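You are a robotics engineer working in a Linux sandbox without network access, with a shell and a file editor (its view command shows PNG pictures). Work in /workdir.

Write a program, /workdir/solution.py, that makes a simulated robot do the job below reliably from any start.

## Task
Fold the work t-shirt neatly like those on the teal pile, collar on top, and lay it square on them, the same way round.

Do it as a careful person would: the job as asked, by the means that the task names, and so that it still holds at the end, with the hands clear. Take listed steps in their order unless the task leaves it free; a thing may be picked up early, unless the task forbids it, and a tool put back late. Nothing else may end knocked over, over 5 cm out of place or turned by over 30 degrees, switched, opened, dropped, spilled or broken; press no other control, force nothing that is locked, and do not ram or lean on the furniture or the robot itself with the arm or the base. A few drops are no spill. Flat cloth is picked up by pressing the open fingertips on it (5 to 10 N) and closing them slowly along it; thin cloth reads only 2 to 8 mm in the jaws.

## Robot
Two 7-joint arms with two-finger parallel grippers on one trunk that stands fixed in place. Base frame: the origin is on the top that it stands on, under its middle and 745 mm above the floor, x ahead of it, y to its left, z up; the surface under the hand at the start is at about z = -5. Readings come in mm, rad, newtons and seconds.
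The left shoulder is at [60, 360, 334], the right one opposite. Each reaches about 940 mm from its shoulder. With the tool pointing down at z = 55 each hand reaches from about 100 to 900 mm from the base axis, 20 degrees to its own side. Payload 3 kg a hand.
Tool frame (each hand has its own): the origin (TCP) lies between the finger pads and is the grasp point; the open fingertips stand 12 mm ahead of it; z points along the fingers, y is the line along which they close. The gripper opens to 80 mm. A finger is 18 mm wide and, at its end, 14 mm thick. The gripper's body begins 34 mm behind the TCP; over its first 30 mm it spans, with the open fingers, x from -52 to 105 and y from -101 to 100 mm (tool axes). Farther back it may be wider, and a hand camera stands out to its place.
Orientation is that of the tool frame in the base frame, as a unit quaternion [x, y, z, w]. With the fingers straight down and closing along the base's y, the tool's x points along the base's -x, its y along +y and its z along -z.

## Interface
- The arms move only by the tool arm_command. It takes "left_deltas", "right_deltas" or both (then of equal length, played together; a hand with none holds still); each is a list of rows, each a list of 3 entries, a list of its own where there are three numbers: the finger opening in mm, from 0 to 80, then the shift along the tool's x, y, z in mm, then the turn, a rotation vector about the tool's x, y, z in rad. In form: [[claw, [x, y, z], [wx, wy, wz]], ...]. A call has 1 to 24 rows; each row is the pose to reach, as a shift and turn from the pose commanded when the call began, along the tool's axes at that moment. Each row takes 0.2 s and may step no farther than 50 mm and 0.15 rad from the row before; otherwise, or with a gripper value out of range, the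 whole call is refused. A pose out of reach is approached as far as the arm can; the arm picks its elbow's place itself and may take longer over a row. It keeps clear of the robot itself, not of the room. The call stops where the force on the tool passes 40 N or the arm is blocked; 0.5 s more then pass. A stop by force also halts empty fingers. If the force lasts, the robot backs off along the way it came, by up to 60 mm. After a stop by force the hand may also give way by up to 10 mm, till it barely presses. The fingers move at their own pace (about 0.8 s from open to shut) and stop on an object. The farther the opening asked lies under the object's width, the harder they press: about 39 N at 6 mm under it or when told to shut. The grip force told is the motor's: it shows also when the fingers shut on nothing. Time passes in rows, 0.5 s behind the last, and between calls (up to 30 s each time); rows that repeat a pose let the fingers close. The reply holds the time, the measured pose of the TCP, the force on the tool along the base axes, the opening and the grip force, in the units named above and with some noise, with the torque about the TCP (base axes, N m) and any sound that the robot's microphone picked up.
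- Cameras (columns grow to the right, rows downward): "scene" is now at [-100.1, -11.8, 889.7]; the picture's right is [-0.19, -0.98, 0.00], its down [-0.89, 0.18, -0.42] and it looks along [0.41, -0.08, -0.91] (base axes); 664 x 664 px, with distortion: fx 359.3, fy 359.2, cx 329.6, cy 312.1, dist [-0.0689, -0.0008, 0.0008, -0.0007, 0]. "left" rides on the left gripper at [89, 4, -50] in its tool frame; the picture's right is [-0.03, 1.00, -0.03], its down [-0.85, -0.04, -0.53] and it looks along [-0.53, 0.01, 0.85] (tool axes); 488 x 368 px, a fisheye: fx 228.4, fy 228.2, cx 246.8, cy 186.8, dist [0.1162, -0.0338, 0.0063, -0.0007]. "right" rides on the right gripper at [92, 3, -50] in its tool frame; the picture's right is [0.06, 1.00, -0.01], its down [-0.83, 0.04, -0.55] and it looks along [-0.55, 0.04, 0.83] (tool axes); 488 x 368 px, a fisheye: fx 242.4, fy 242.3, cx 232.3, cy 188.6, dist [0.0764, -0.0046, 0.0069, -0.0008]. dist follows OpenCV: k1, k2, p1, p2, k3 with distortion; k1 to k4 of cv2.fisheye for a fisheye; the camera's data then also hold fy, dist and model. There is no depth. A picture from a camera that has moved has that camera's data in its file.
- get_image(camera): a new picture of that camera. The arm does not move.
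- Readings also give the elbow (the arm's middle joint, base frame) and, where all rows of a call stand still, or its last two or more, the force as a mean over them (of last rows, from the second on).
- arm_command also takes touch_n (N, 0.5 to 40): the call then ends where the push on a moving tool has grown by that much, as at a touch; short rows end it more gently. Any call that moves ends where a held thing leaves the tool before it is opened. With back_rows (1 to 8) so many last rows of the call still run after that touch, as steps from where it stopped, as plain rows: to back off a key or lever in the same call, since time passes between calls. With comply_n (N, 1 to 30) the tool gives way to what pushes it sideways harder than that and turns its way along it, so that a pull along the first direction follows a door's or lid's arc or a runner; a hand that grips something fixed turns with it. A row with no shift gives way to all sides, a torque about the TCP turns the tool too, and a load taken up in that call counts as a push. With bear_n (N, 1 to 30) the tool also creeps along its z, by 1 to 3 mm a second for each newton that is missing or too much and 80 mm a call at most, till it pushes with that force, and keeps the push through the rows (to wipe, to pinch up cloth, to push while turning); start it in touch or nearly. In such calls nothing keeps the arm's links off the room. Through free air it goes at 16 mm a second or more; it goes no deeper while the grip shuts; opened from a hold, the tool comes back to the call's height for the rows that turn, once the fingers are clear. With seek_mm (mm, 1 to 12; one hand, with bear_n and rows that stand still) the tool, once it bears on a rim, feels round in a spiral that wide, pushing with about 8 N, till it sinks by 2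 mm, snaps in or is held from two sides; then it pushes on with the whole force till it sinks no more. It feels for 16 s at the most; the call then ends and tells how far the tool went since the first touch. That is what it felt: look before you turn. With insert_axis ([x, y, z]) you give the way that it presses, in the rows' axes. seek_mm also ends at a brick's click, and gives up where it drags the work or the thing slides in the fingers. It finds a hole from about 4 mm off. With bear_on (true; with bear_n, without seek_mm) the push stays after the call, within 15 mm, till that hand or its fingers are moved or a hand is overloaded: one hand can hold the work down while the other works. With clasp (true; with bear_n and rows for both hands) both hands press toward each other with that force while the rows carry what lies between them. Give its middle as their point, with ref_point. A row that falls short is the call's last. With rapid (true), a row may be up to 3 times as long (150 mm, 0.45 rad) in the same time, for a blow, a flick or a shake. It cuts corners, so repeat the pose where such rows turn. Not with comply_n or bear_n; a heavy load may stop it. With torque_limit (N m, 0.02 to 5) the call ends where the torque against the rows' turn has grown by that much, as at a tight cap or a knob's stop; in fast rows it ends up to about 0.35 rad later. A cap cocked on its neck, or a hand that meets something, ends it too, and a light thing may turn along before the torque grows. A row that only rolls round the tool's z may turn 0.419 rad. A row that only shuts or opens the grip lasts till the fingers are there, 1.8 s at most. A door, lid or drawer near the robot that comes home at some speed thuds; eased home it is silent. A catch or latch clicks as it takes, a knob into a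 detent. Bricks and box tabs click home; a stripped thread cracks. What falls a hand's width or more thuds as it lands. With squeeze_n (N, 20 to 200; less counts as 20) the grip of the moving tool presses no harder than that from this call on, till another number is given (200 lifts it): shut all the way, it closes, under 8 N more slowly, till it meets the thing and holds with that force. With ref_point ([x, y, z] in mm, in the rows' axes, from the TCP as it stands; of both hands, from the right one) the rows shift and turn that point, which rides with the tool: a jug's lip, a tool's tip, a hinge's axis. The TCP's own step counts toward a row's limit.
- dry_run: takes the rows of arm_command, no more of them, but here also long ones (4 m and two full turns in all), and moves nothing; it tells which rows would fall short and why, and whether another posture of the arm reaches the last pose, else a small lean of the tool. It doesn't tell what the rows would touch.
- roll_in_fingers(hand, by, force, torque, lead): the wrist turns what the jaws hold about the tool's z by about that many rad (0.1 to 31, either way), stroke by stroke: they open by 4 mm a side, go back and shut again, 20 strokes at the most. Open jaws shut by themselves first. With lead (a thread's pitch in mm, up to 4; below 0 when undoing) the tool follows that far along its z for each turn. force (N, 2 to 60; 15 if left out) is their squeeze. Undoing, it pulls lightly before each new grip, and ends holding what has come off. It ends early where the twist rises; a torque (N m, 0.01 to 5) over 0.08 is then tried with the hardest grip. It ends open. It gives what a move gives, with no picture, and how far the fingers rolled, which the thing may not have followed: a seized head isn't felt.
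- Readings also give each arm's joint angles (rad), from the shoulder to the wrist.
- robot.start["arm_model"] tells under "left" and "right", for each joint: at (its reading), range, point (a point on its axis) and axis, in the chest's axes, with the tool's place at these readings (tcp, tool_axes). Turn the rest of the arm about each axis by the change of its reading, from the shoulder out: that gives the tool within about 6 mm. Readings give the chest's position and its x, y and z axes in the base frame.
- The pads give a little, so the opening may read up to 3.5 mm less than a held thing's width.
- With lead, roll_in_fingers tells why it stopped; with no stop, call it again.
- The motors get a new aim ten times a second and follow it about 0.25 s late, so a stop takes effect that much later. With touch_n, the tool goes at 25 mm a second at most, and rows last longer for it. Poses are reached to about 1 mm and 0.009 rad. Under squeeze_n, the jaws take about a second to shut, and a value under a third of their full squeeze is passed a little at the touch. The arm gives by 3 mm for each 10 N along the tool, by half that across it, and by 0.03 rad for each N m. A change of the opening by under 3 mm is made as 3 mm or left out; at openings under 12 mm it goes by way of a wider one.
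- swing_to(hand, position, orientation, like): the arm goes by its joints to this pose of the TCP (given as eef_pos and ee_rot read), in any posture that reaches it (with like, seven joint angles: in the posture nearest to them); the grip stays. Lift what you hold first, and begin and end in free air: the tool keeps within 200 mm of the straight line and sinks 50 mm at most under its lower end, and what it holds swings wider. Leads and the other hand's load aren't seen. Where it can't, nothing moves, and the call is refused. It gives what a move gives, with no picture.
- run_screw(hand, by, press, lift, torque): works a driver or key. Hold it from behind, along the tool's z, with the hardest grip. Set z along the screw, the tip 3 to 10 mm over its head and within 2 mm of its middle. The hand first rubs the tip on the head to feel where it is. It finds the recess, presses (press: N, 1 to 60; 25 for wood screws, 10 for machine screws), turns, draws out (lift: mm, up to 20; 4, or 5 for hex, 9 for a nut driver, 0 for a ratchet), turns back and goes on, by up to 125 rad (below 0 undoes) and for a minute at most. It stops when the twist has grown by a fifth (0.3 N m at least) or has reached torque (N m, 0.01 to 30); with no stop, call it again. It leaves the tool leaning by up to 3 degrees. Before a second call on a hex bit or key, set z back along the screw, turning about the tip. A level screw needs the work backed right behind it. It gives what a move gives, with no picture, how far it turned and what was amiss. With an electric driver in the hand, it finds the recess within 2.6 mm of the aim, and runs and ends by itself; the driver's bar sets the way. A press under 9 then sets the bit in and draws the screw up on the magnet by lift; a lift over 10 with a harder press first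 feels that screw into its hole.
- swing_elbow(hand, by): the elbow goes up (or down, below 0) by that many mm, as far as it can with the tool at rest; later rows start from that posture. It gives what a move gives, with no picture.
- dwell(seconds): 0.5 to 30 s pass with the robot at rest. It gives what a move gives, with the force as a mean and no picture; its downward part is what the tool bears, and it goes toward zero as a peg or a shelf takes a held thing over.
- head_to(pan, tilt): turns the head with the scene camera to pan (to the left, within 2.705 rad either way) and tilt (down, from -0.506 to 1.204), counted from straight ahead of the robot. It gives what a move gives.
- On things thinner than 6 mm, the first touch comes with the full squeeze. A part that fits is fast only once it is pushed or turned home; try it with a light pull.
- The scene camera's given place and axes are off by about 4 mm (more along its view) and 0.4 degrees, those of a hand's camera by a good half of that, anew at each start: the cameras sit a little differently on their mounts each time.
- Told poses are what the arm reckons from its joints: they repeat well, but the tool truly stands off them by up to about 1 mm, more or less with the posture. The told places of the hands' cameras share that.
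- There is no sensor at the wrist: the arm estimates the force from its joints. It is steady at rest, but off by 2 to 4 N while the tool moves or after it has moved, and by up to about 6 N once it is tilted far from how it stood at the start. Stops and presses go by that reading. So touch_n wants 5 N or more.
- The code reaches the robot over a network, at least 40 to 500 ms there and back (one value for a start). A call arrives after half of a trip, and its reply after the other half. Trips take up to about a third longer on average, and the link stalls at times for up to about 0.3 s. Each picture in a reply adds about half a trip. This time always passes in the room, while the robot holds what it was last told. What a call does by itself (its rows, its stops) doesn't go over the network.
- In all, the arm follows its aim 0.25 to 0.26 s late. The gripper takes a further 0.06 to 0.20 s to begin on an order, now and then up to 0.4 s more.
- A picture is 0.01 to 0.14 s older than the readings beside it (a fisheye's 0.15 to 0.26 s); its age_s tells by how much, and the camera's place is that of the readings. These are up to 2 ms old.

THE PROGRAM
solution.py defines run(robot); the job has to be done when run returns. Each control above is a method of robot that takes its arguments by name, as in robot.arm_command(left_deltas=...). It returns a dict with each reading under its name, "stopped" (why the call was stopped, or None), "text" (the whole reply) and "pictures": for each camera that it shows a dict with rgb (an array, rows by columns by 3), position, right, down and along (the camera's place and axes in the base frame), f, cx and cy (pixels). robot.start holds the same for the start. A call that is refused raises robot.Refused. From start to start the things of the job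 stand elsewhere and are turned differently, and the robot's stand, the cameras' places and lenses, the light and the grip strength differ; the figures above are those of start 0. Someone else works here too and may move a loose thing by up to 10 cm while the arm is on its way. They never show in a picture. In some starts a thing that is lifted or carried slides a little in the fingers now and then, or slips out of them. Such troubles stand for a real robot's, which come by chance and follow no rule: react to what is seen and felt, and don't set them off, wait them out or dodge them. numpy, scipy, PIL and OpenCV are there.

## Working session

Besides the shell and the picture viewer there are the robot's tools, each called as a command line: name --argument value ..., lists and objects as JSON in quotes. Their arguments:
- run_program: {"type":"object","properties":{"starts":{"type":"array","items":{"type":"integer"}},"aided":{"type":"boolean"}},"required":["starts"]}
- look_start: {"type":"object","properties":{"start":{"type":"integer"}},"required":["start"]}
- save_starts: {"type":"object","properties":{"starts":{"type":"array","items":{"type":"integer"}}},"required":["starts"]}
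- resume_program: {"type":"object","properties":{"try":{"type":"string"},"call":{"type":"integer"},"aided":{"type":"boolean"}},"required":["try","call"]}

Start 0 reads:
time_s: 0.0
left_eef_pos: [652.6, 241.7, 344.1]
left_ee_rot: [0.0, 1.0, 0.0, 0.0]
left_force: [0.0, 0.0, 0.0]
left_wrist_torque: [0.0, 0.0, 0.0]
left_opening: 80.1
left_gripper_force: 0.0
left_joint angles: [0.098, 0.161, 0.105, 1.831, -0.019, 1.15, 0.209]
left_elbow: [189.9, 337.9, 633.0]
right_eef_pos: [525.3, -195.7, 275.2]
right_ee_rot: [0.0, 1.0, 0.0, 0.0]
right_force: [0.0, 0.0, 0.0]
right_wrist_torque: [0.0, 0.0, 0.0]
right_opening: 80.1
right_gripper_force: 0.0
right_joint angles: [0.248, -0.091, 0.091, 2.334, 0.01, 0.901, 0.332]
right_elbow: [109.1, -340.0, 655.9]
chest position: [-0.0, -0.3, 334.0]
chest axes: [[1.0, -0.0001, 0.0], [0.0001, 1.0, 0.0], [0.0, 0.0, 1.0]]
head pan, tilt: [-0.194, 1.136]
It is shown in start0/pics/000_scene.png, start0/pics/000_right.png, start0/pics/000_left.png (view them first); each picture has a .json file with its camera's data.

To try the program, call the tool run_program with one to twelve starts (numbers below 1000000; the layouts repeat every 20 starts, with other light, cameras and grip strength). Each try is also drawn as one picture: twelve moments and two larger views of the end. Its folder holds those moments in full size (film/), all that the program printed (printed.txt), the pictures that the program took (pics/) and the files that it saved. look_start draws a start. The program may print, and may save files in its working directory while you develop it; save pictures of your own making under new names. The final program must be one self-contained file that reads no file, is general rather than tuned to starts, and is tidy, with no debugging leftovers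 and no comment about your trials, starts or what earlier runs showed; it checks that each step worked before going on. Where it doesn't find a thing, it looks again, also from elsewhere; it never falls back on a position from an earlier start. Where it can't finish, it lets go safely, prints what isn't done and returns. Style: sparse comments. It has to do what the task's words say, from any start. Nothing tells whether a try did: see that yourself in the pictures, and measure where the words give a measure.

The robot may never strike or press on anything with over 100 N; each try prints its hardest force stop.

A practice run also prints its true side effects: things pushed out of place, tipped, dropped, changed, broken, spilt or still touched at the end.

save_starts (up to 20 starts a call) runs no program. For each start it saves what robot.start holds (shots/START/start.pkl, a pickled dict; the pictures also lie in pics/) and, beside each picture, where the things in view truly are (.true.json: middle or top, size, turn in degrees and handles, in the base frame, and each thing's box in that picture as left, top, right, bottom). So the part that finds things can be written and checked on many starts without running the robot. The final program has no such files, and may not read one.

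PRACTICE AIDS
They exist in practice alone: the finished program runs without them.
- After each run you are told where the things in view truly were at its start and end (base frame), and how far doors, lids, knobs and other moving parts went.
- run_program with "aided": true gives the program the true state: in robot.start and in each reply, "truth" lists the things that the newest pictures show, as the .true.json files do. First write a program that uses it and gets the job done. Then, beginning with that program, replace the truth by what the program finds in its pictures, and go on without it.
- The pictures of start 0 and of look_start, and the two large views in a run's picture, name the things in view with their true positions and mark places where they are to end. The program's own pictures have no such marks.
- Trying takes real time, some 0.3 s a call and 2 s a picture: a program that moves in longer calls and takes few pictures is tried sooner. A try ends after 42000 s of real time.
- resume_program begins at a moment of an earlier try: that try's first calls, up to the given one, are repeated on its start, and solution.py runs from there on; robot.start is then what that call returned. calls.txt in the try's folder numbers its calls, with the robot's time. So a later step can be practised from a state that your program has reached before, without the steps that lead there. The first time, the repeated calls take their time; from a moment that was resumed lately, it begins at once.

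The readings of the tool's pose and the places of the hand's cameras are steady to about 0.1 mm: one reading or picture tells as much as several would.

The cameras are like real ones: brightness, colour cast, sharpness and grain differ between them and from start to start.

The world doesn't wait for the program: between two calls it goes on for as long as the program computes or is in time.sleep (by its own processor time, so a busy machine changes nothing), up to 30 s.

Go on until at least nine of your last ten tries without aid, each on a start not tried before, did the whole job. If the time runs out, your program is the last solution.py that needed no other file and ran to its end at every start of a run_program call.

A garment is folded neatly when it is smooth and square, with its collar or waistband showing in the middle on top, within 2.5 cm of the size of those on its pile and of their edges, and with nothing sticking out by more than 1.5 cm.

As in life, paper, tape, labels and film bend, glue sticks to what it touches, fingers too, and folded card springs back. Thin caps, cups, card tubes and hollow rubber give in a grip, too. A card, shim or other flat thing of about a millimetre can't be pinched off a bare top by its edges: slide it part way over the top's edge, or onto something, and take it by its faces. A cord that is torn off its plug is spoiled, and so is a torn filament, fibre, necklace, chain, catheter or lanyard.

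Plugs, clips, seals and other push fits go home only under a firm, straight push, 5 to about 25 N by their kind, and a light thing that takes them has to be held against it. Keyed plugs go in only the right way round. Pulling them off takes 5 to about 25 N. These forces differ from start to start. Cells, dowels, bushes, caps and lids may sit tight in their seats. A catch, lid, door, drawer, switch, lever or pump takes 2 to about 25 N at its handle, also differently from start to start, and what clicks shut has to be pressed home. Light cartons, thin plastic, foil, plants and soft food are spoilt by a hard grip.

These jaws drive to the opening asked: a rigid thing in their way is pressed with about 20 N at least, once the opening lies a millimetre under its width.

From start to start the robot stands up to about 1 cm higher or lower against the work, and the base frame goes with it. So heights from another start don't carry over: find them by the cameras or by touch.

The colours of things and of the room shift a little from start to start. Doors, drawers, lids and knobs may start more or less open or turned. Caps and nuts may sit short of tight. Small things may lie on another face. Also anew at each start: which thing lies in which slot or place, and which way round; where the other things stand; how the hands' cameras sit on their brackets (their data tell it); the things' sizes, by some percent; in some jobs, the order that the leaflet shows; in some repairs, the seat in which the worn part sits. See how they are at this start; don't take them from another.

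```bash
cd /workdir && ls -laR . | head -50 && cat start0/pics/*.json && nproc && free -g && python3 -c "import cv2, scipy, numpy; print(cv2.__version__, scipy.__version__, numpy.__version__)"
```

```text
.:
total 16
drwxr-xr-x  4 agent agent 4096 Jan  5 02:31 .
drwxr-xr-x 22 root  root  4096 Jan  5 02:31 ..
drwxr-xr-x  2 agent agent 4096 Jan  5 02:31 pics
drwxr-xr-x  3 agent agent 4096 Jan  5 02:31 start0

./pics:
total 8
drwxr-xr-x 2 agent agent 4096 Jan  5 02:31 .
drwxr-xr-x 4 agent agent 4096 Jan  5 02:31 ..

./start0:
total 12
drwxr-xr-x 3 agent agent 4096 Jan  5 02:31 .
drwxr-xr-x 4 agent agent 4096 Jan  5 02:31 ..
drwxr-xr-x 2 agent agent 4096 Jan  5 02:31 pics

./start0/pics:
total 1008
drwxr-xr-x 2 agent agent   4096 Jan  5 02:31 .
drwxr-xr-x 3 agent agent   4096 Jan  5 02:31 ..
-rw-r--r-- 1 agent agent    272 Jan  1  1970 000_left.json
-rw-r--r-- 1 agent agent 245365 Jan  1  1970 000_left.png
-rw-r--r-- 1 agent agent    273 Jan  1  1970 000_right.json
-rw-r--r-- 1 agent agent 224856 Jan  1  1970 000_right.png
-rw-r--r-- 1 agent agent    275 Jan  1  1970 000_scene.json
-rw-r--r-- 1 agent agent 539935 Jan  1  1970 000_scene.png
{"position": [562.9, 246.3, 393.7], "right": [0.0299, 0.9992, 0.0258], "down": [0.8448, -0.0391, 0.5337], "along": [0.5343, 0.0058, -0.8453], "f": 228.4, "cx": 246.8, "cy": 186.8, "fy": 228.2, "dist": [0.1162, -0.0338, 0.0063, -0.0007], "model": "fisheye", "age_s": 0.214}{"position": [433.7, -192.7, 323.9], "right": [-0.0602, 0.9981, 0.0123], "down": [0.8331, 0.0435, 0.5514], "along": [0.5499, 0.0434, -0.8341], "f": 242.4, "cx": 232.3, "cy": 188.6, "fy": 242.3, "dist": [0.0764, -0.0046, 0.0069, -0.0008], "model": "fisheye", "age_s": 0.164}{"position": [-100.1, -11.8, 889.7], "right": [-0.1933, -0.9811, 0.0], "down": [-0.89, 0.1753, -0.4209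], "along": [0.4129, -0.0814, -0.9071], "f": 359.3, "cx": 329.6, "cy": 312.1, "fy": 359.2, "dist": [-0.0689, -0.0008, 0.0008, -0.0007, 0], "model": "radial", "age_s": 0.039}2
               total        used        free      shared  buff/cache   available
Mem:               3           0           3           0           0           3
Swap:              0           0           0
4.12.0 1.16.1 2.3.5
```

View /workdir/start0/pics/000_scene.png

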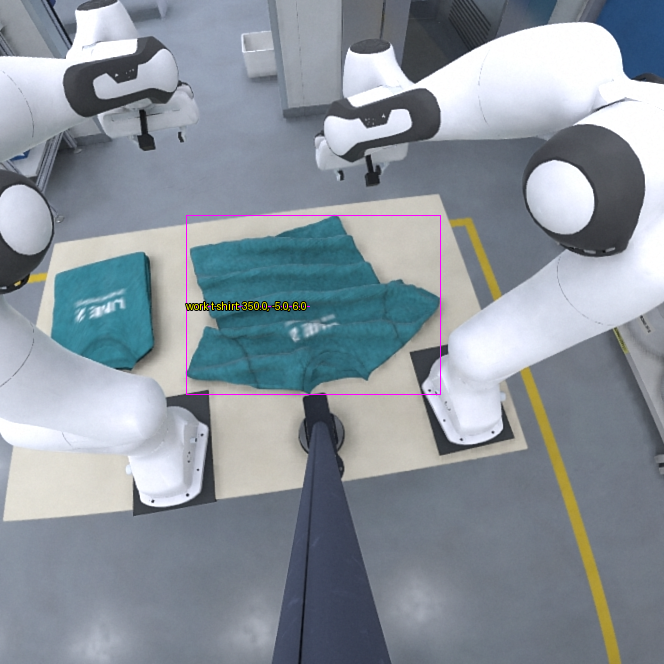

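View /workdir/start0/pics/000_right.png

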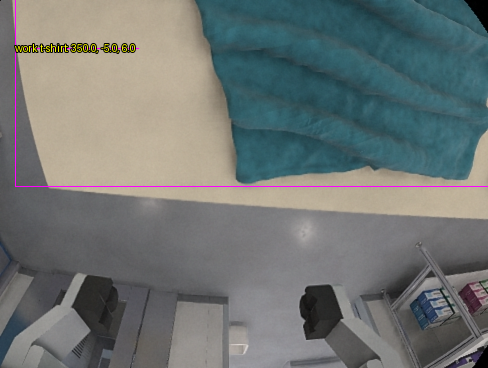

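View /workdir/start0/pics/000_left.png

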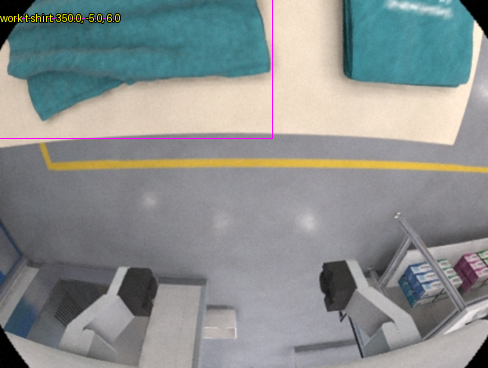

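save_starts --starts '[0,1,2,3,4,5,6,7,8,9,10,11,12,13,14,15,16,17,18,19]'

```text
shots/0: start.pkl, pics/000_scene.true.json, pics/000_right.true.json, pics/000_left.true.json
shots/1: start.pkl, pics/000_scene.true.json, pics/000_right.true.json, pics/000_left.true.json
shots/2: start.pkl, pics/000_scene.true.json, pics/000_right.true.json, pics/000_left.true.json
shots/3: start.pkl, pics/000_scene.true.json, pics/000_right.true.json, pics/000_left.true.json
shots/4: start.pkl, pics/000_scene.true.json, pics/000_right.true.json, pics/000_left.true.json
shots/5: start.pkl, pics/000_scene.true.json, pics/000_right.true.json, pics/000_left.true.json
shots/6: start.pkl, pics/000_scene.true.json, pics/000_right.true.json, pics/000_left.true.json
shots/7: start.pkl, pics/000_scene.true.json, pics/000_right.true.json, pics/000_left.true.json
shots/8: start.pkl, pics/000_scene.true.json, pics/000_right.true.json, pics/000_left.true.json
shots/9: start.pkl, pics/000_scene.true.json, pics/000_right.true.json, pics/000_left.true.json
shots/10: start.pkl, pics/000_scene.true.json, pics/000_right.true.json, pics/000_left.true.json
shots/11: start.pkl, pics/000_scene.true.json, pics/000_right.true.json, pics/000_left.true.json
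shots/12: start.pkl, pics/000_scene.true.json, pics/000_right.true.json, pics/000_left.true.json
shots/13: start.pkl, pics/000_scene.true.json, pics/000_right.true.json, pics/000_left.true.json
shots/14: start.pkl, pics/000_scene.true.json, pics/000_right.true.json, pics/000_left.true.json
shots/15: start.pkl, pics/000_scene.true.json, pics/000_right.true.json, pics/000_left.true.json
shots/16: start.pkl, pics/000_scene.true.json, pics/000_right.true.json, pics/000_left.true.json
shots/17: start.pkl, pics/000_scene.true.json, pics/000_right.true.json, pics/000_left.true.json
shots/18: start.pkl, pics/000_scene.true.json, pics/000_right.true.json, pics/000_left.true.json
shots/19: start.pkl, pics/000_scene.true.json, pics/000_right.true.json, pics/000_left.true.json
```

look_start --start 1

```text
time_s: 0.0
left_eef_pos: [618.7, 262.2, 242.1]
left_ee_rot: [0.0, 1.0, 0.0, 0.0]
left_force: [0.0, 0.0, 0.0]
left_wrist_torque: [0.0, 0.0, 0.0]
left_opening: 80.0
left_gripper_force: 0.0
left_joint angles: [0.093, 0.162, 0.082, 2.108, -0.017, 0.873, 0.185]
left_elbow: [191.1, 341.0, 633.0]
right_eef_pos: [575.1, -190.7, 317.6]
right_ee_rot: [0.0, 1.0, 0.0, 0.001]
right_force: [0.0, 0.0, 0.0]
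right_wrist_torque: [0.0, 0.0, 0.0]
right_opening: 80.0
right_gripper_force: 0.0
right_joint angles: [0.234, -0.002, 0.084, 2.11, 0.0, 1.031, 0.318]
right_elbow: [137.9, -334.2, 649.8]
chest position: [-0.2, 0.2, 333.9]
chest axes: [[1.0, 0.0, 0.0], [0.0, 1.0, 0.0], [0.0, 0.0, 1.0]]
head pan, tilt: [-0.194, 1.094]
pictures: runs/002_start1/pics/000_scene.png, runs/002_start1/pics/000_right.png, runs/002_start1/pics/000_left.png
```

```bash
cd /workdir && ls shots/0 shots/0/pics && for i in 0 1 2 3; do cat shots/$i/pics/000_scene.true.json; echo; done; python3 -c "
import pickle
s=pickle.load(open('shots/0/start.pkl','rb'))
for k,v in s.items():
    if k=='pictures':
        for c,p in v.items(): print(c,{a:(b if a!='rgb' else b.shape) for a,b in p.items()})
    else: print(k,repr(v))
"
python3 -c "
import cv2,numpy as np
for b in range(0,20,9):
    ims=[cv2.imread(f'shots/{i}/pics/000_scene.png') if i<20 else np.zeros((664,664,3),np.uint8) for i in range(b,b+9)]
    print([i.shape for i in ims])
    ims=[cv2.resize(i,(664,664))[100:560] for i in ims]
    cv2.imwrite(f'pics/m{b}.png',np.vstack([np.hstack(ims[r*3:r*3+3]) for r in range(3)]))
"
```

```text
shots/0:
pics
start.pkl

shots/0/pics:
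000_left.json
000_left.png
000_left.true.json
000_right.json
000_right.png
000_right.true.json
000_scene.json
000_scene.png
000_scene.true.json
{"time_s": 0.0, "things": [{"name": "work t-shirt", "centre": [350.0, -5.0, 6.0], "corners": [[202.0, 312.0, 8.0], [269.0, -375.0, 2.0], [630.0, -169.0, -3.0], [593.0, 292.0, 9.0]], "top_z": 41.0, "own_corners": [[630.0, -169.0, -3.0], [593.0, 292.0, 9.0], [189.0, 290.0, 9.0], [269.0, -375.0, 2.0]], "lies_open": 0.72, "neck": [124.0, -59.0, -3.0], "box": [186, 215, 440, 394]}]}
{"time_s": 0.0, "things": [{"name": "work t-shirt", "centre": [378.0, -31.0, 5.0], "corners": [[207.0, 276.0, 8.0], [323.0, -405.0, 2.0], [668.0, -174.0, -3.0], [599.0, 284.0, 8.0]], "top_z": 40.0, "own_corners": [[668.0, -174.0, -3.0], [599.0, 284.0, 8.0], [196.0, 253.0, 9.0], [323.0, -405.0, 2.0]], "lies_open": 0.72, "neck": [155.0, -100.0, -3.0], "box": [201, 250, 431, 411]}, {"name": "folded work t-shirt", "centre": [403.0, 516.0, 25.0], "size": [286.0, 372.0, 20.0], "yaw": 96.0, "tilt": 0, "foot_top_z": [15.0, 34.0], "box": [73, 290, 172, 402]}, {"name": "folded work t-shirt", "centre": [398.0, 516.0, 4.0], "size": [286.0, 372.0, 20.0], "yaw": 93.0, "tilt": 0, "foot_top_z": [-8.0, 17.0], "box": [130, 294, 171, 402]}]}
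{"time_s": 0.0, "things": [{"name": "work t-shirt", "centre": [386.0, -30.0, 4.0], "corners": [[304.0, 311.0, 7.0], [232.0, -376.0, 1.0], [627.0, -246.0, -4.0], [683.0, 213.0, 7.0]], "top_z": 39.0, "own_corners": [[627.0, -246.0, -4.0], [683.0, 213.0, 7.0], [287.0, 292.0, 8.0], [232.0, -376.0, 1.0]], "lies_open": 0.72, "neck": [153.0, -37.0, -4.0], "box": [216, 270, 432, 409]}, {"name": "folded work t-shirt", "centre": [478.0, 484.0, 23.0], "size": [286.0, 372.0, 20.0], "yaw": 72.0, "tilt": 0, "foot_top_z": [14.0, 33.0], "box": [112, 275, 221, 375]}, {"name": "folded work t-shirt", "centre": [477.0, 496.0, 3.0], "size": [286.0, 372.0, 20.0], "yaw": 69.0, "tilt": 0, "foot_top_z": [-10.0, 16.0], "box": [155, 290, 223, 376]}]}
{"time_s": 0.0, "things": [{"name": "work t-shirt", "centre": [409.0, -31.0, 4.0], "corners": [[313.0, 307.0, 7.0], [270.0, -382.0, 1.0], [659.0, -236.0, -4.0], [696.0, 225.0, 7.0]], "top_z": 39.0, "own_corners": [[659.0, -236.0, -4.0], [696.0, 225.0, 7.0], [297.0, 287.0, 8.0], [270.0, -382.0, 1.0]], "lies_open": 0.72, "neck": [177.0, -48.0, -4.0], "box": [229, 249, 457, 395]}, {"name": "folded work t-shirt", "centre": [537.0, 483.0, 24.0], "size": [286.0, 372.0, 20.0], "yaw": 85.0, "tilt": 0, "foot_top_z": [14.0, 33.0], "box": [131, 242, 234, 333]}, {"name": "folded work t-shirt", "centre": [532.0, 491.0, 3.0], "size": [286.0, 372.0, 20.0], "yaw": 83.0, "tilt": 0, "foot_top_z": [-9.0, 16.0], "box": [157, 250, 235, 335]}]}
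stopped None
text 'time_s: 0.0\nleft_eef_pos: [652.6, 241.7, 344.1]\nleft_ee_rot: [0.0, 1.0, 0.0, 0.0]\nleft_force: [0.0, 0.0, 0.0]\nleft_wrist_torque: [0.0, 0.0, 0.0]\nleft_opening: 80.1\nleft_gripper_force: 0.0\nleft_joint angles: [0.098, 0.161, 0.105, 1.831, -0.019, 1.15, 0.209]\nleft_elbow: [189.9, 337.9, 633.0]\nright_eef_pos: [525.3, -195.7, 275.2]\nright_ee_rot: [0.0, 1.0, 0.0, 0.0]\nright_force: [0.0, 0.0, 0.0]\nright_wrist_torque: [0.0, 0.0, 0.0]\nright_opening: 80.1\nright_gripper_force: 0.0\nright_joint angles: [0.248, -0.091, 0.091, 2.334, 0.01, 0.901, 0.332]\nright_elbow: [109.1, -340.0, 655.9]\nchest position: [-0.0, -0.3, 334.0]\nchest axes: [[1.0, -0.0001, 0.0], [0.0001, 1.0, 0.0], [0.0, 0.0, 1.0]]\nhead pan, tilt: [-0.194, 1.136]'
time_s 0.0
left_eef_pos [652.6, 241.7, 344.1]
left_ee_rot [0.0, 1.0, 0.0, 0.0]
left_force [0.0, 0.0, 0.0]
left_wrist_torque [0.0, 0.0, 0.0]
left_opening 80.1
left_gripper_force 0.0
left_joint angles [0.098, 0.161, 0.105, 1.831, -0.019, 1.15, 0.209]
left_elbow [189.9, 337.9, 633.0]
right_eef_pos [525.3, -195.7, 275.2]
right_ee_rot [0.0, 1.0, 0.0, 0.0]
right_force [0.0, 0.0, 0.0]
right_wrist_torque [0.0, 0.0, 0.0]
right_opening 80.1
right_gripper_force 0.0
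right_joint angles [0.248, -0.091, 0.091, 2.334, 0.01, 0.901, 0.332]
right_elbow [109.1, -340.0, 655.9]
chest position [-0.0, -0.3, 334.0]
chest axes [[1.0, -0.0001, 0.0], [0.0001, 1.0, 0.0], [0.0, 0.0, 1.0]]
head pan, tilt [-0.194, 1.136]
scene {'position': array([-100.1,  -11.8,  889.7]), 'right': array([-0.1933, -0.9811,  0.    ]), 'down': array([-0.89  ,  0.1753, -0.4209]), 'along': array([ 0.4129, -0.0814, -0.9071]), 'f': 359.3, 'cx': 329.6, 'cy': 312.1, 'fy': 359.2, 'dist': array([-0.0689, -0.0008,  0.0008, -0.0007,  0.    ]), 'model': 'radial', 'age_s': 0.039, 'rgb': (664, 664, 3)}
right {'position': array([ 433.7, -192.7,  323.9]), 'right': array([-0.0602,  0.9981,  0.0123]), 'down': array([0.8331, 0.0435, 0.5514]), 'along': array([ 0.5499,  0.0434, -0.8341]), 'f': 242.4, 'cx': 232.3, 'cy': 188.6, 'fy': 242.3, 'dist': array([ 0.0764, -0.0046,  0.0069, -0.0008]), 'model': 'fisheye', 'age_s': 0.164, 'rgb': (368, 488, 3)}
left {'position': array([562.9, 246.3, 393.7]), 'right': array([0.0299, 0.9992, 0.0258]), 'down': array([ 0.8448, -0.0391,  0.5337]), 'along': array([ 0.5343,  0.0058, -0.8453]), 'f': 228.4, 'cx': 246.8, 'cy': 186.8, 'fy': 228.2, 'dist': array([ 0.1162, -0.0338,  0.0063, -0.0007]), 'model': 'fisheye', 'age_s': 0.214, 'rgb': (368, 488, 3)}
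arm_model {'left': {'at': [0.09826, 0.16127, 0.10542, 1.8312, -0.01833, 1.14982, 0.20944], 'range': [[-2.86234, 2.86234], [-1.72788, 1.72788], [-2.86234, 2.86234], [0.10472, 3.03687], [-2.86234, 2.86234], [-0.57596, 3.12414], [-3.64774, 2.07694]], 'point': [[60.0, 360.0, 0.0], [60.0, 360.0, 0.0], [110.5, 355.0, 311.9], [190.2, 338.4, 298.8], [566.3, 259.9, 217.2], [566.3, 259.9, 217.2], [652.4, 241.5, 110.3]], 'axis': [[0.0, 0.0, -1.0], [0.0982, 0.9952, 0.0], [-0.1598, 0.0158, -0.987], [0.2009, 0.9795, -0.0169], [-0.8928, 0.1902, 0.4084], [0.2083, 0.9781, -0.0001], [-0.0002, 0.0001, 1.0]], 'slides': [False, False, False, False, False, False, False], 'tcp': [652.4, 241.5, 10.3], 'tool_axes': [[-1.0, 0.0004, -0.0002], [0.0004, 1.0, -0.0001], [0.0002, -0.0001, -1.0]]}, 'right': {'at': [0.24801, -0.09146, 0.09076, 2.33263, 0.01065, 0.89989, 0.33196], 'range': [[-2.86234, 2.86234], [-1.72788, 1.72788], [-2.86234, 2.86234], [0.10472, 3.03687], [-2.86234, 2.86234], [-0.57596, 3.12414], [-3.64774, 2.07694]], 'point': [[60.0, -360.0, 0.0], [60.0, -360.0, 0.0], [32.0, -367.1, 314.7], [109.5, -339.8, 322.2], [442.1, -224.2, 148.2], [442.1, -224.2, 148.2], [525.3, -195.5, 41.2]], 'axis': [[0.0, 0.0, 1.0], [-0.2455, 0.9694, 0.0], [-0.0886, -0.0224, 0.9958], [-0.332, 0.9432, -0.0083], [0.7406, 0.2552, -0.6215], [-0.3258, 0.9454, 0.0], [0.0001, 0.0001, -1.0]], 'slides': [False, False, False, False, False, False, False], 'tcp': [525.3, -195.5, -58.8], 'tool_axes': [[-1.0, 0.0, -0.0001], [0.0, 1.0, 0.0001], [0.0001, 0.0001, -1.0]]}}
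[(664, 664, 3), (664, 664, 3), (664, 664, 3), (664, 664, 3), (664, 664, 3), (664, 664, 3), (664, 664, 3), (664, 664, 3), (664, 664, 3)]
[(664, 664, 3), (664, 664, 3), (664, 664, 3), (664, 664, 3), (664, 664, 3), (664, 664, 3), (664, 664, 3), (664, 664, 3), (664, 664, 3)]
[(664, 664, 3), (664, 664, 3), (664, 664, 3), (664, 664, 3), (664, 664, 3), (664, 664, 3), (664, 664, 3), (664, 664, 3), (664, 664, 3)]
```

View /workdir/pics/m0.png

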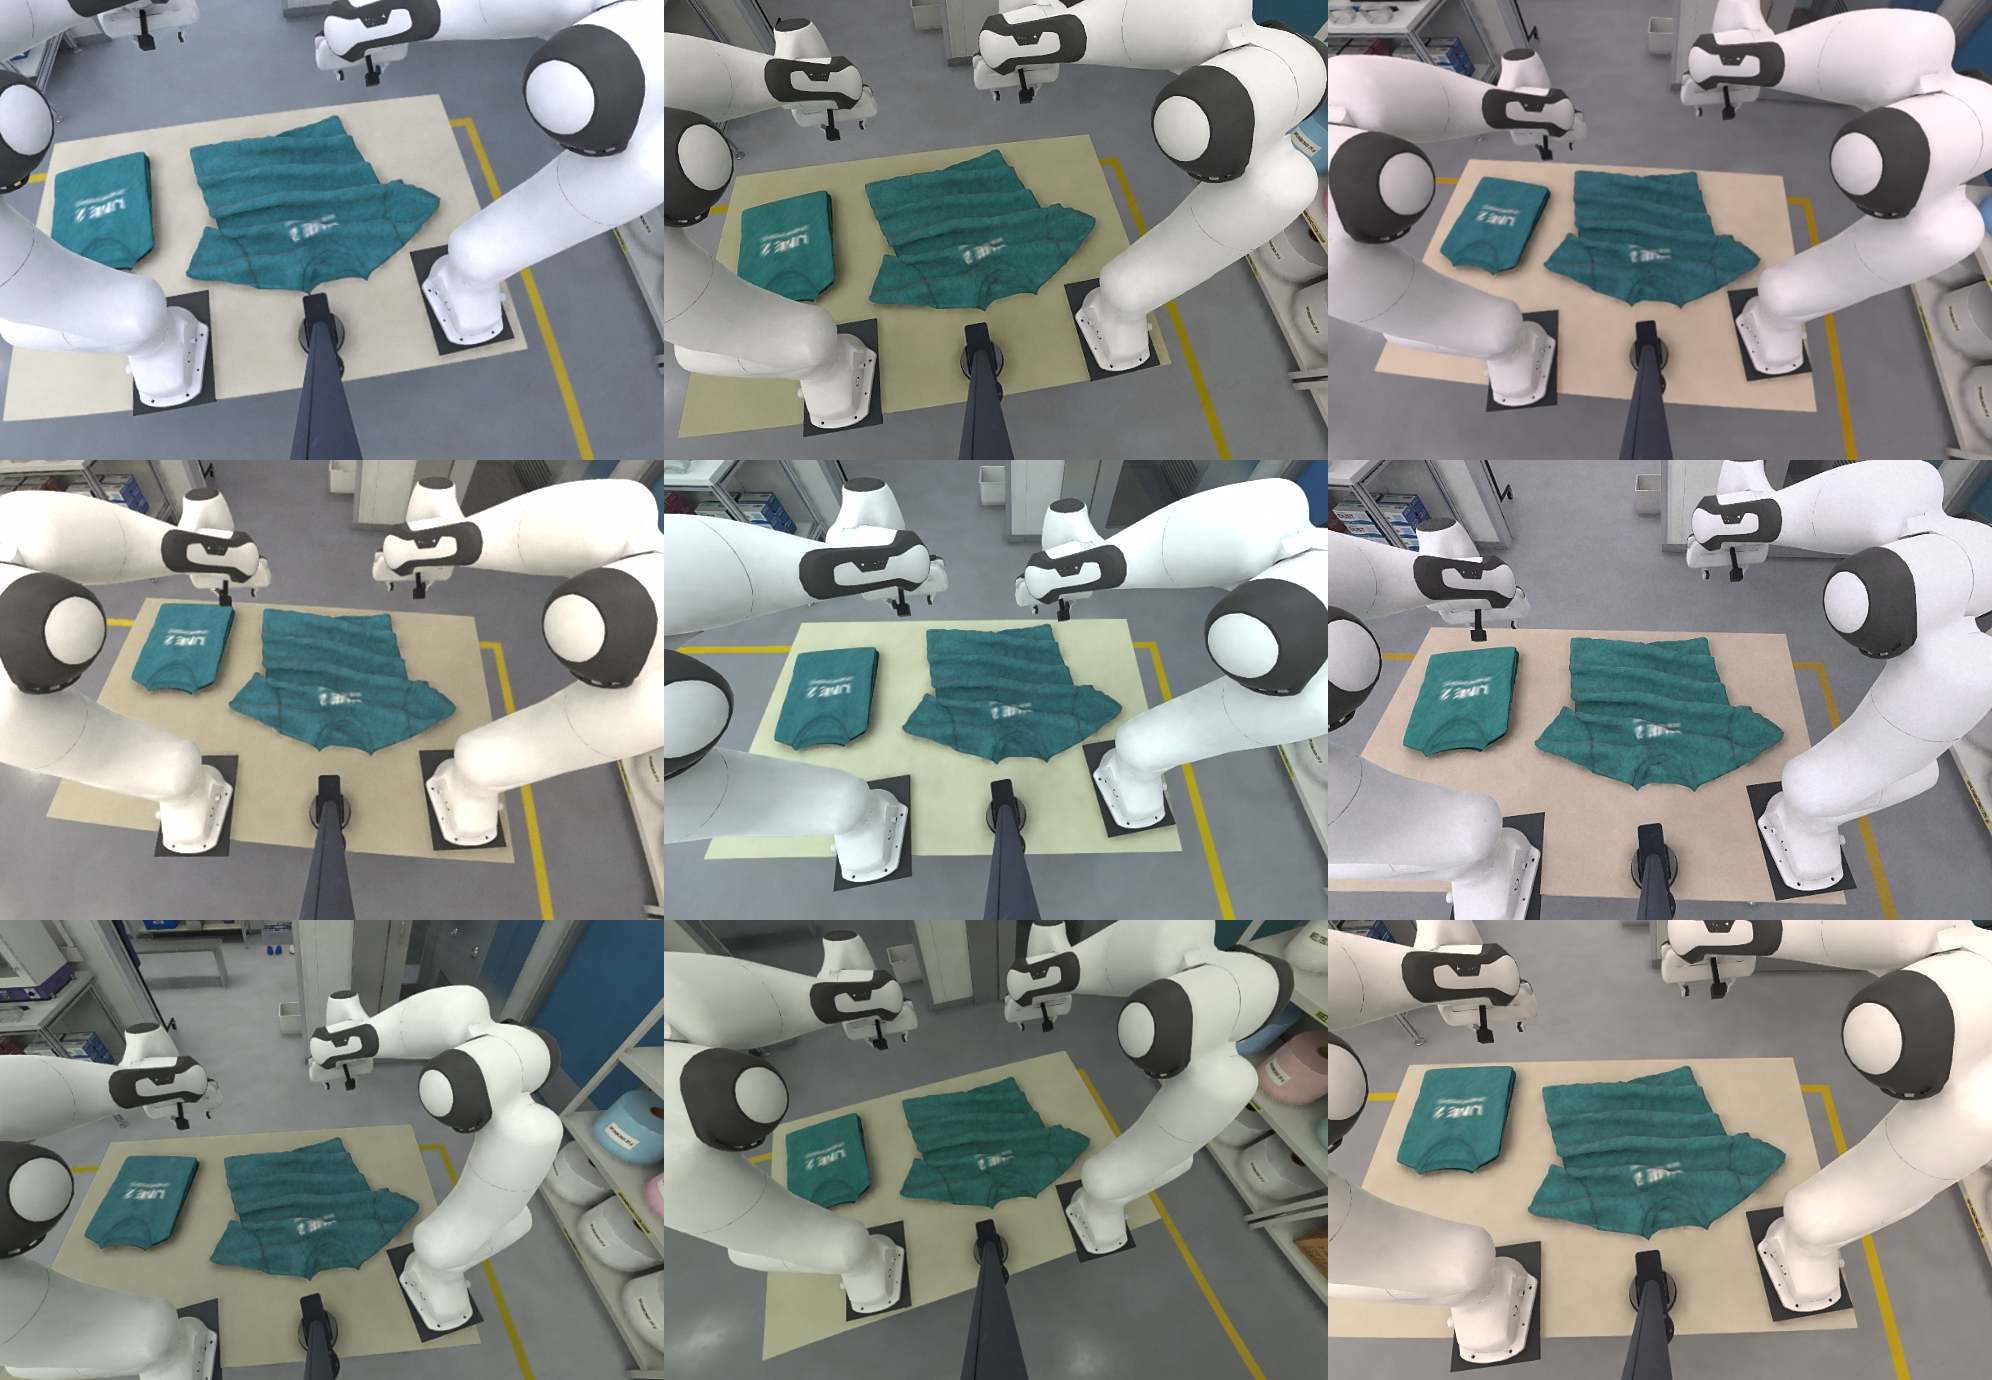

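View /workdir/pics/m9.png

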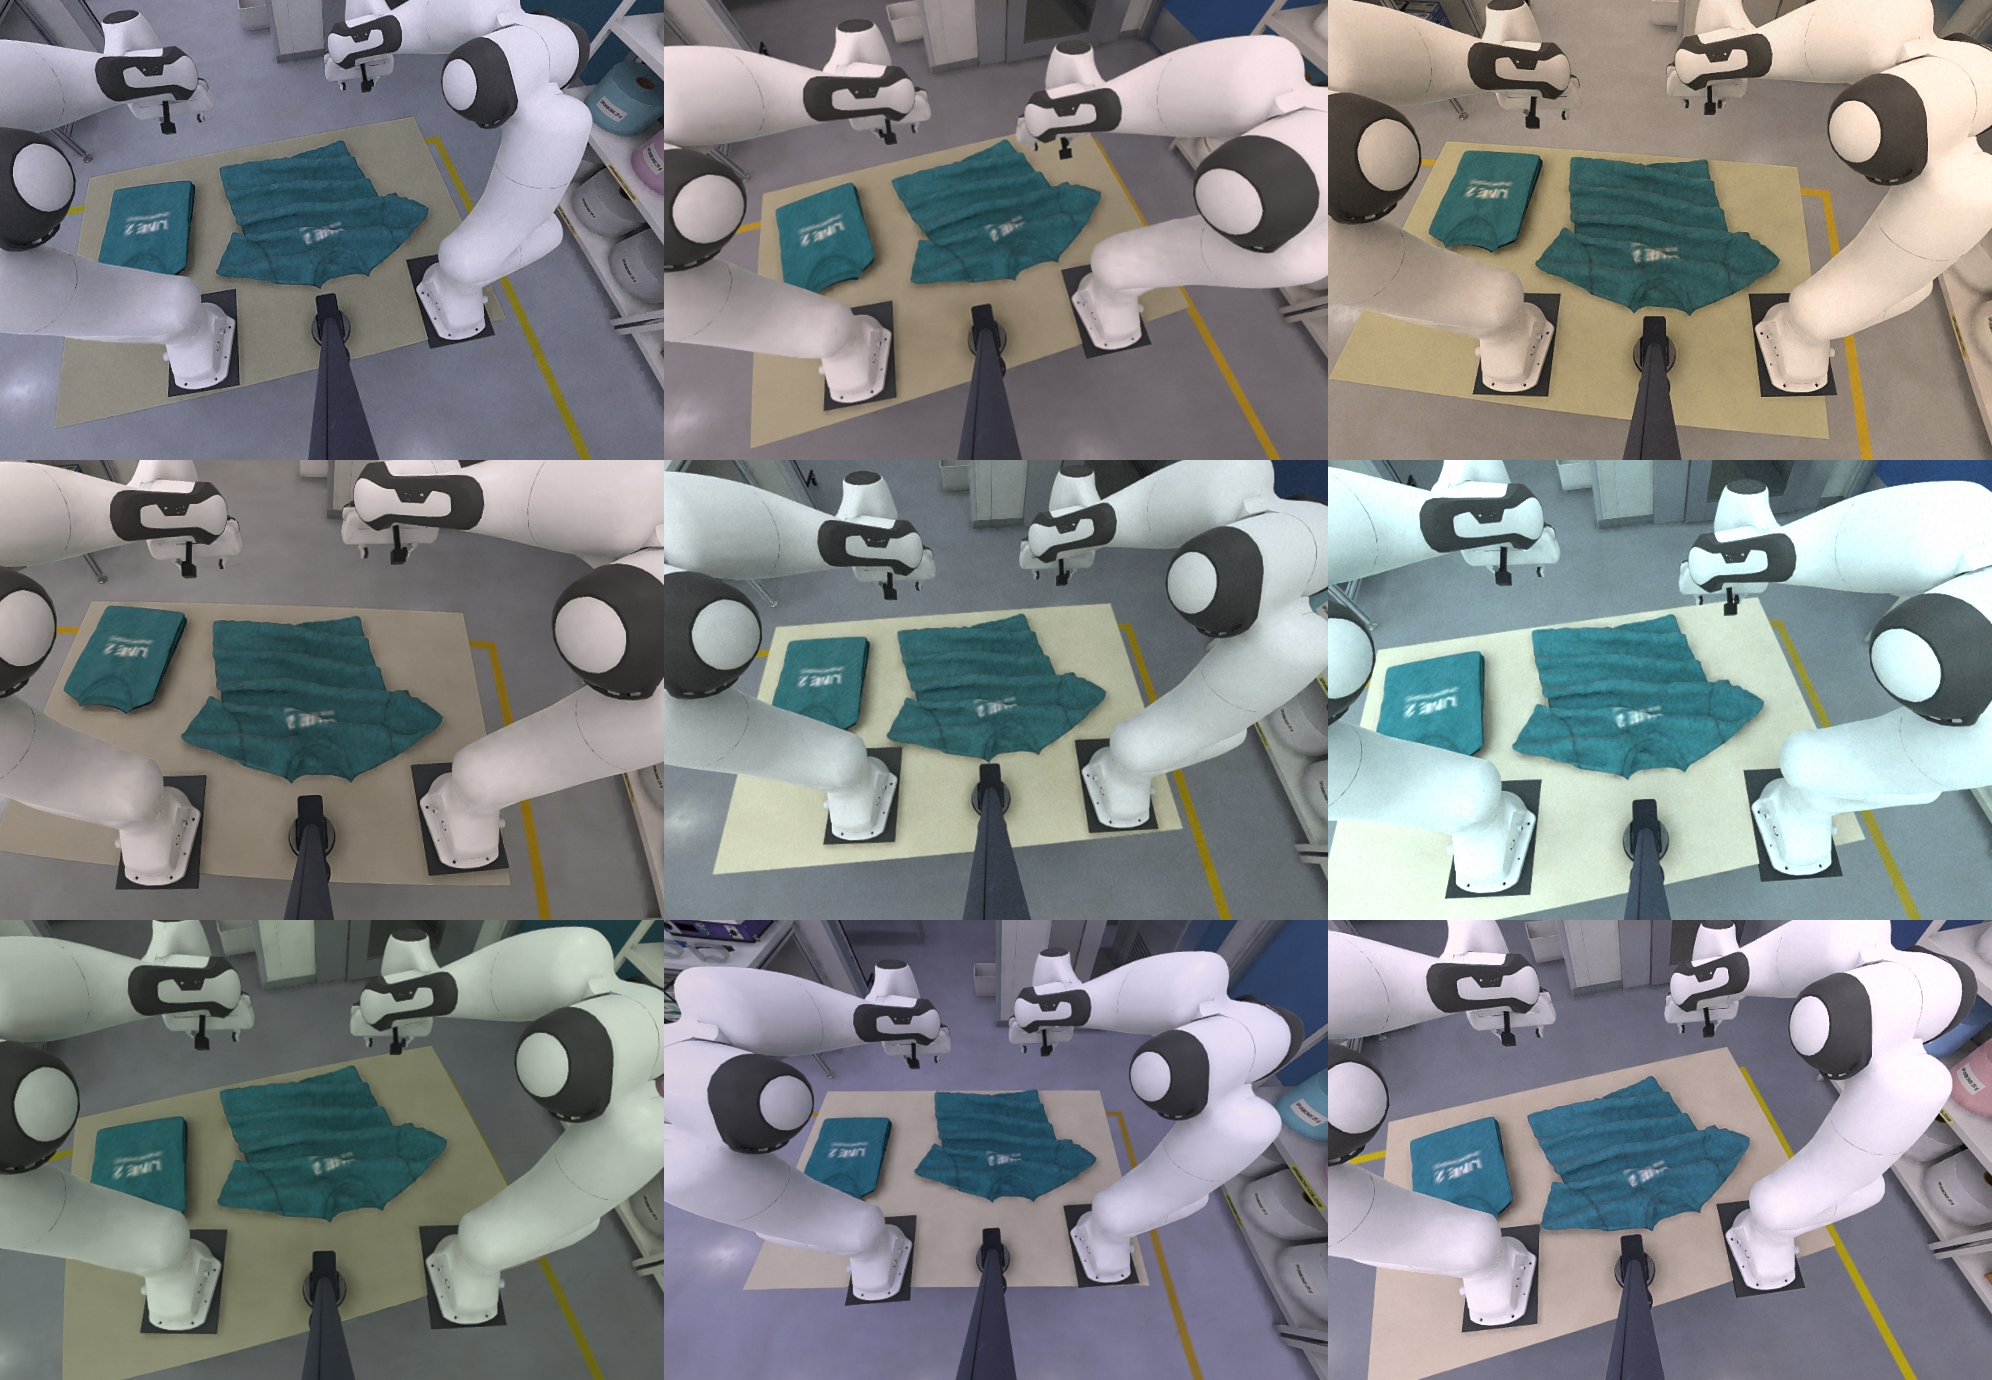

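```bash
cd /workdir && mkdir -p dev && cat > dev/vis.py <<'EOF'
import numpy as np, cv2, json, pickle
def project(cam,P):
    d=np.asarray(P,float)-np.array(cam['position'])
    x=d@np.array(cam['right']);y=d@np.array(cam['down']);z=d@np.array(cam['along'])
    k=cam['dist']
    if cam['model']=='fisheye':
        r=np.hypot(x,y)+1e-9;t=np.arctan2(r,z)
        td=t*(1+k[0]*t**2+k[1]*t**4+k[2]*t**6+k[3]*t**8)
        u=x/r*td;v=y/r*td
        bad=t>1.4
    else:
        a=x/z;b=y/z;r2=a*a+b*b
        s=1+k[0]*r2+k[1]*r2**2+k[4]*r2**3
        u=a*s+2*k[2]*a*b+k[3]*(r2+2*a*a);v=b*s+k[2]*(r2+2*b*b)+2*k[3]*a*b
        bad=(z<=0)|(r2>3)
    U=cam['cx']+cam['f']*u;V=cam['cy']+cam['fy']*v
    return np.where(bad,-1e4,U),np.where(bad,-1e4,V)
def top(cam,z=-5,xr=(-250,1000),yr=(-700,900),res=2.0,grid=True):
    xs=np.arange(xr[1],xr[0],-res);ys=np.arange(yr[1],yr[0],-res)
    X,Y=np.meshgrid(xs,ys,indexing='ij')
    U,V=project(cam,np.stack([X,Y,np.full_like(X,z)],-1))
    im=cv2.remap(np.ascontiguousarray(cam['rgb'][...,::-1]),U.astype(np.float32),V.astype(np.float32),cv2.INTER_CUBIC)
    if grid:
        o=im.copy()
        for x in range(-200,1100,100):
            r=int((xr[1]-x)/res);cv2.line(o,(0,r),(im.shape[1],r),(0,0,255),1);cv2.putText(im,str(x),(2,r-2),0,.4,(0,0,255));cv2.putText(o,str(x),(2,r-2),0,.4,(0,0,255))
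        for y in range(-700,1000,100):
            c=int((yr[1]-y)/res);cv2.line(o,(c,0),(c,im.shape[0]),(0,0,255),1);cv2.putText(im,str(y),(c+2,12),0,.4,(0,0,255));cv2.putText(o,str(y),(c+2,12),0,.4,(0,0,255))
        im=cv2.addWeighted(im,.8,o,.2,0)
    return im
def load(p):
    c=json.load(open(p.replace('.png','.json')));c['rgb']=cv2.imread(p)[...,::-1];return c
EOF
cd /workdir && python3 -c "
import sys;sys.path.insert(0,'dev')
from vis import *
ims=[top(pickle.load(open(f'shots/{i}/start.pkl','rb'))['pictures']['scene']) for i in (0,3,10,11)]
cv2.imwrite('pics/t.png',np.vstack([np.hstack(ims[:2]),np.hstack(ims[2:])]))
for i in range(20):
    seen={}
    for c in ('scene','left','right'):
        for t in json.load(open(f'shots/{i}/pics/000_{c}.true.json'))['things']:
            t.pop('box');seen[str(t['centre'])]=t
    print(i)
    for t in seen.values():
        if 'neck' in t: print('   ',t['centre'],t['own_corners'],t['neck'],t['lies_open'])
        else: print('   ',t['name'],t['centre'],t['size'],t['yaw'],t['foot_top_z'])
"

```

```text
0
    [350.0, -5.0, 6.0] [[630.0, -169.0, -3.0], [593.0, 292.0, 9.0], [189.0, 290.0, 9.0], [269.0, -375.0, 2.0]] [124.0, -59.0, -3.0] 0.72
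1
    [378.0, -31.0, 5.0] [[668.0, -174.0, -3.0], [599.0, 284.0, 8.0], [196.0, 253.0, 9.0], [323.0, -405.0, 2.0]] [155.0, -100.0, -3.0] 0.72
    folded work t-shirt [403.0, 516.0, 25.0] [286.0, 372.0, 20.0] 96.0 [15.0, 34.0]
    folded work t-shirt [398.0, 516.0, 4.0] [286.0, 372.0, 20.0] 93.0 [-8.0, 17.0]
2
    [386.0, -30.0, 4.0] [[627.0, -246.0, -4.0], [683.0, 213.0, 7.0], [287.0, 292.0, 8.0], [232.0, -376.0, 1.0]] [153.0, -37.0, -4.0] 0.72
    folded work t-shirt [478.0, 484.0, 23.0] [286.0, 372.0, 20.0] 72.0 [14.0, 33.0]
    folded work t-shirt [477.0, 496.0, 3.0] [286.0, 372.0, 20.0] 69.0 [-10.0, 16.0]
3
    [409.0, -31.0, 4.0] [[659.0, -236.0, -4.0], [696.0, 225.0, 7.0], [297.0, 287.0, 8.0], [270.0, -382.0, 1.0]] [177.0, -48.0, -4.0] 0.72
    folded work t-shirt [537.0, 483.0, 24.0] [286.0, 372.0, 20.0] 85.0 [14.0, 33.0]
    folded work t-shirt [532.0, 491.0, 3.0] [286.0, 372.0, 20.0] 83.0 [-9.0, 16.0]
4
    [389.0, -60.0, 1.0] [[634.0, -272.0, -8.0], [683.0, 188.0, 4.0], [286.0, 260.0, 4.0], [241.0, -408.0, -2.0]] [156.0, -71.0, -8.0] 0.72
5
    [425.0, -44.0, 9.0] [[667.0, -260.0, 1.0], [722.0, 200.0, 12.0], [326.0, 277.0, 13.0], [272.0, -390.0, 5.0]] [192.0, -52.0, 1.0] 0.72
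    folded work t-shirt [520.0, 510.0, 28.0] [286.0, 372.0, 20.0] 90.0 [18.0, 38.0]
    folded work t-shirt [515.0, 509.0, 8.0] [286.0, 372.0, 20.0] 88.0 [-5.0, 20.0]
6
    [380.0, -57.0, 8.0] [[639.0, -251.0, -1.0], [656.0, 211.0, 11.0], [254.0, 256.0, 11.0], [256.0, -414.0, 4.0]] [149.0, -84.0, -1.0] 0.72
    folded work t-shirt [545.0, 485.0, 27.0] [286.0, 372.0, 20.0] 73.0 [17.0, 37.0]
    folded work t-shirt [544.0, 499.0, 6.0] [286.0, 372.0, 20.0] 70.0 [-6.0, 19.0]
7
    [378.0, -64.0, 6.0] [[650.0, -241.0, -3.0], [635.0, 221.0, 9.0], [232.0, 238.0, 10.0], [279.0, -430.0, 2.0]] [149.0, -107.0, -3.0] 0.72
8
    [375.0, -32.0, 2.0] [[650.0, -204.0, -6.0], [628.0, 258.0, 5.0], [224.0, 269.0, 6.0], [282.0, -398.0, -1.0]] [147.0, -78.0, -6.0] 0.72
    folded work t-shirt [552.0, 496.0, 21.0] [286.0, 372.0, 20.0] 85.0 [12.0, 31.0]
    folded work t-shirt [546.0, 503.0, 1.0] [286.0, 372.0, 20.0] 82.0 [-12.0, 14.0]Traceback (most recent call last):
  File "<string>", line 10, in <module>
    t.pop('box');seen[str(t['centre'])]=t
    ~~~~~^^^^^^^
KeyError: 'box'
```

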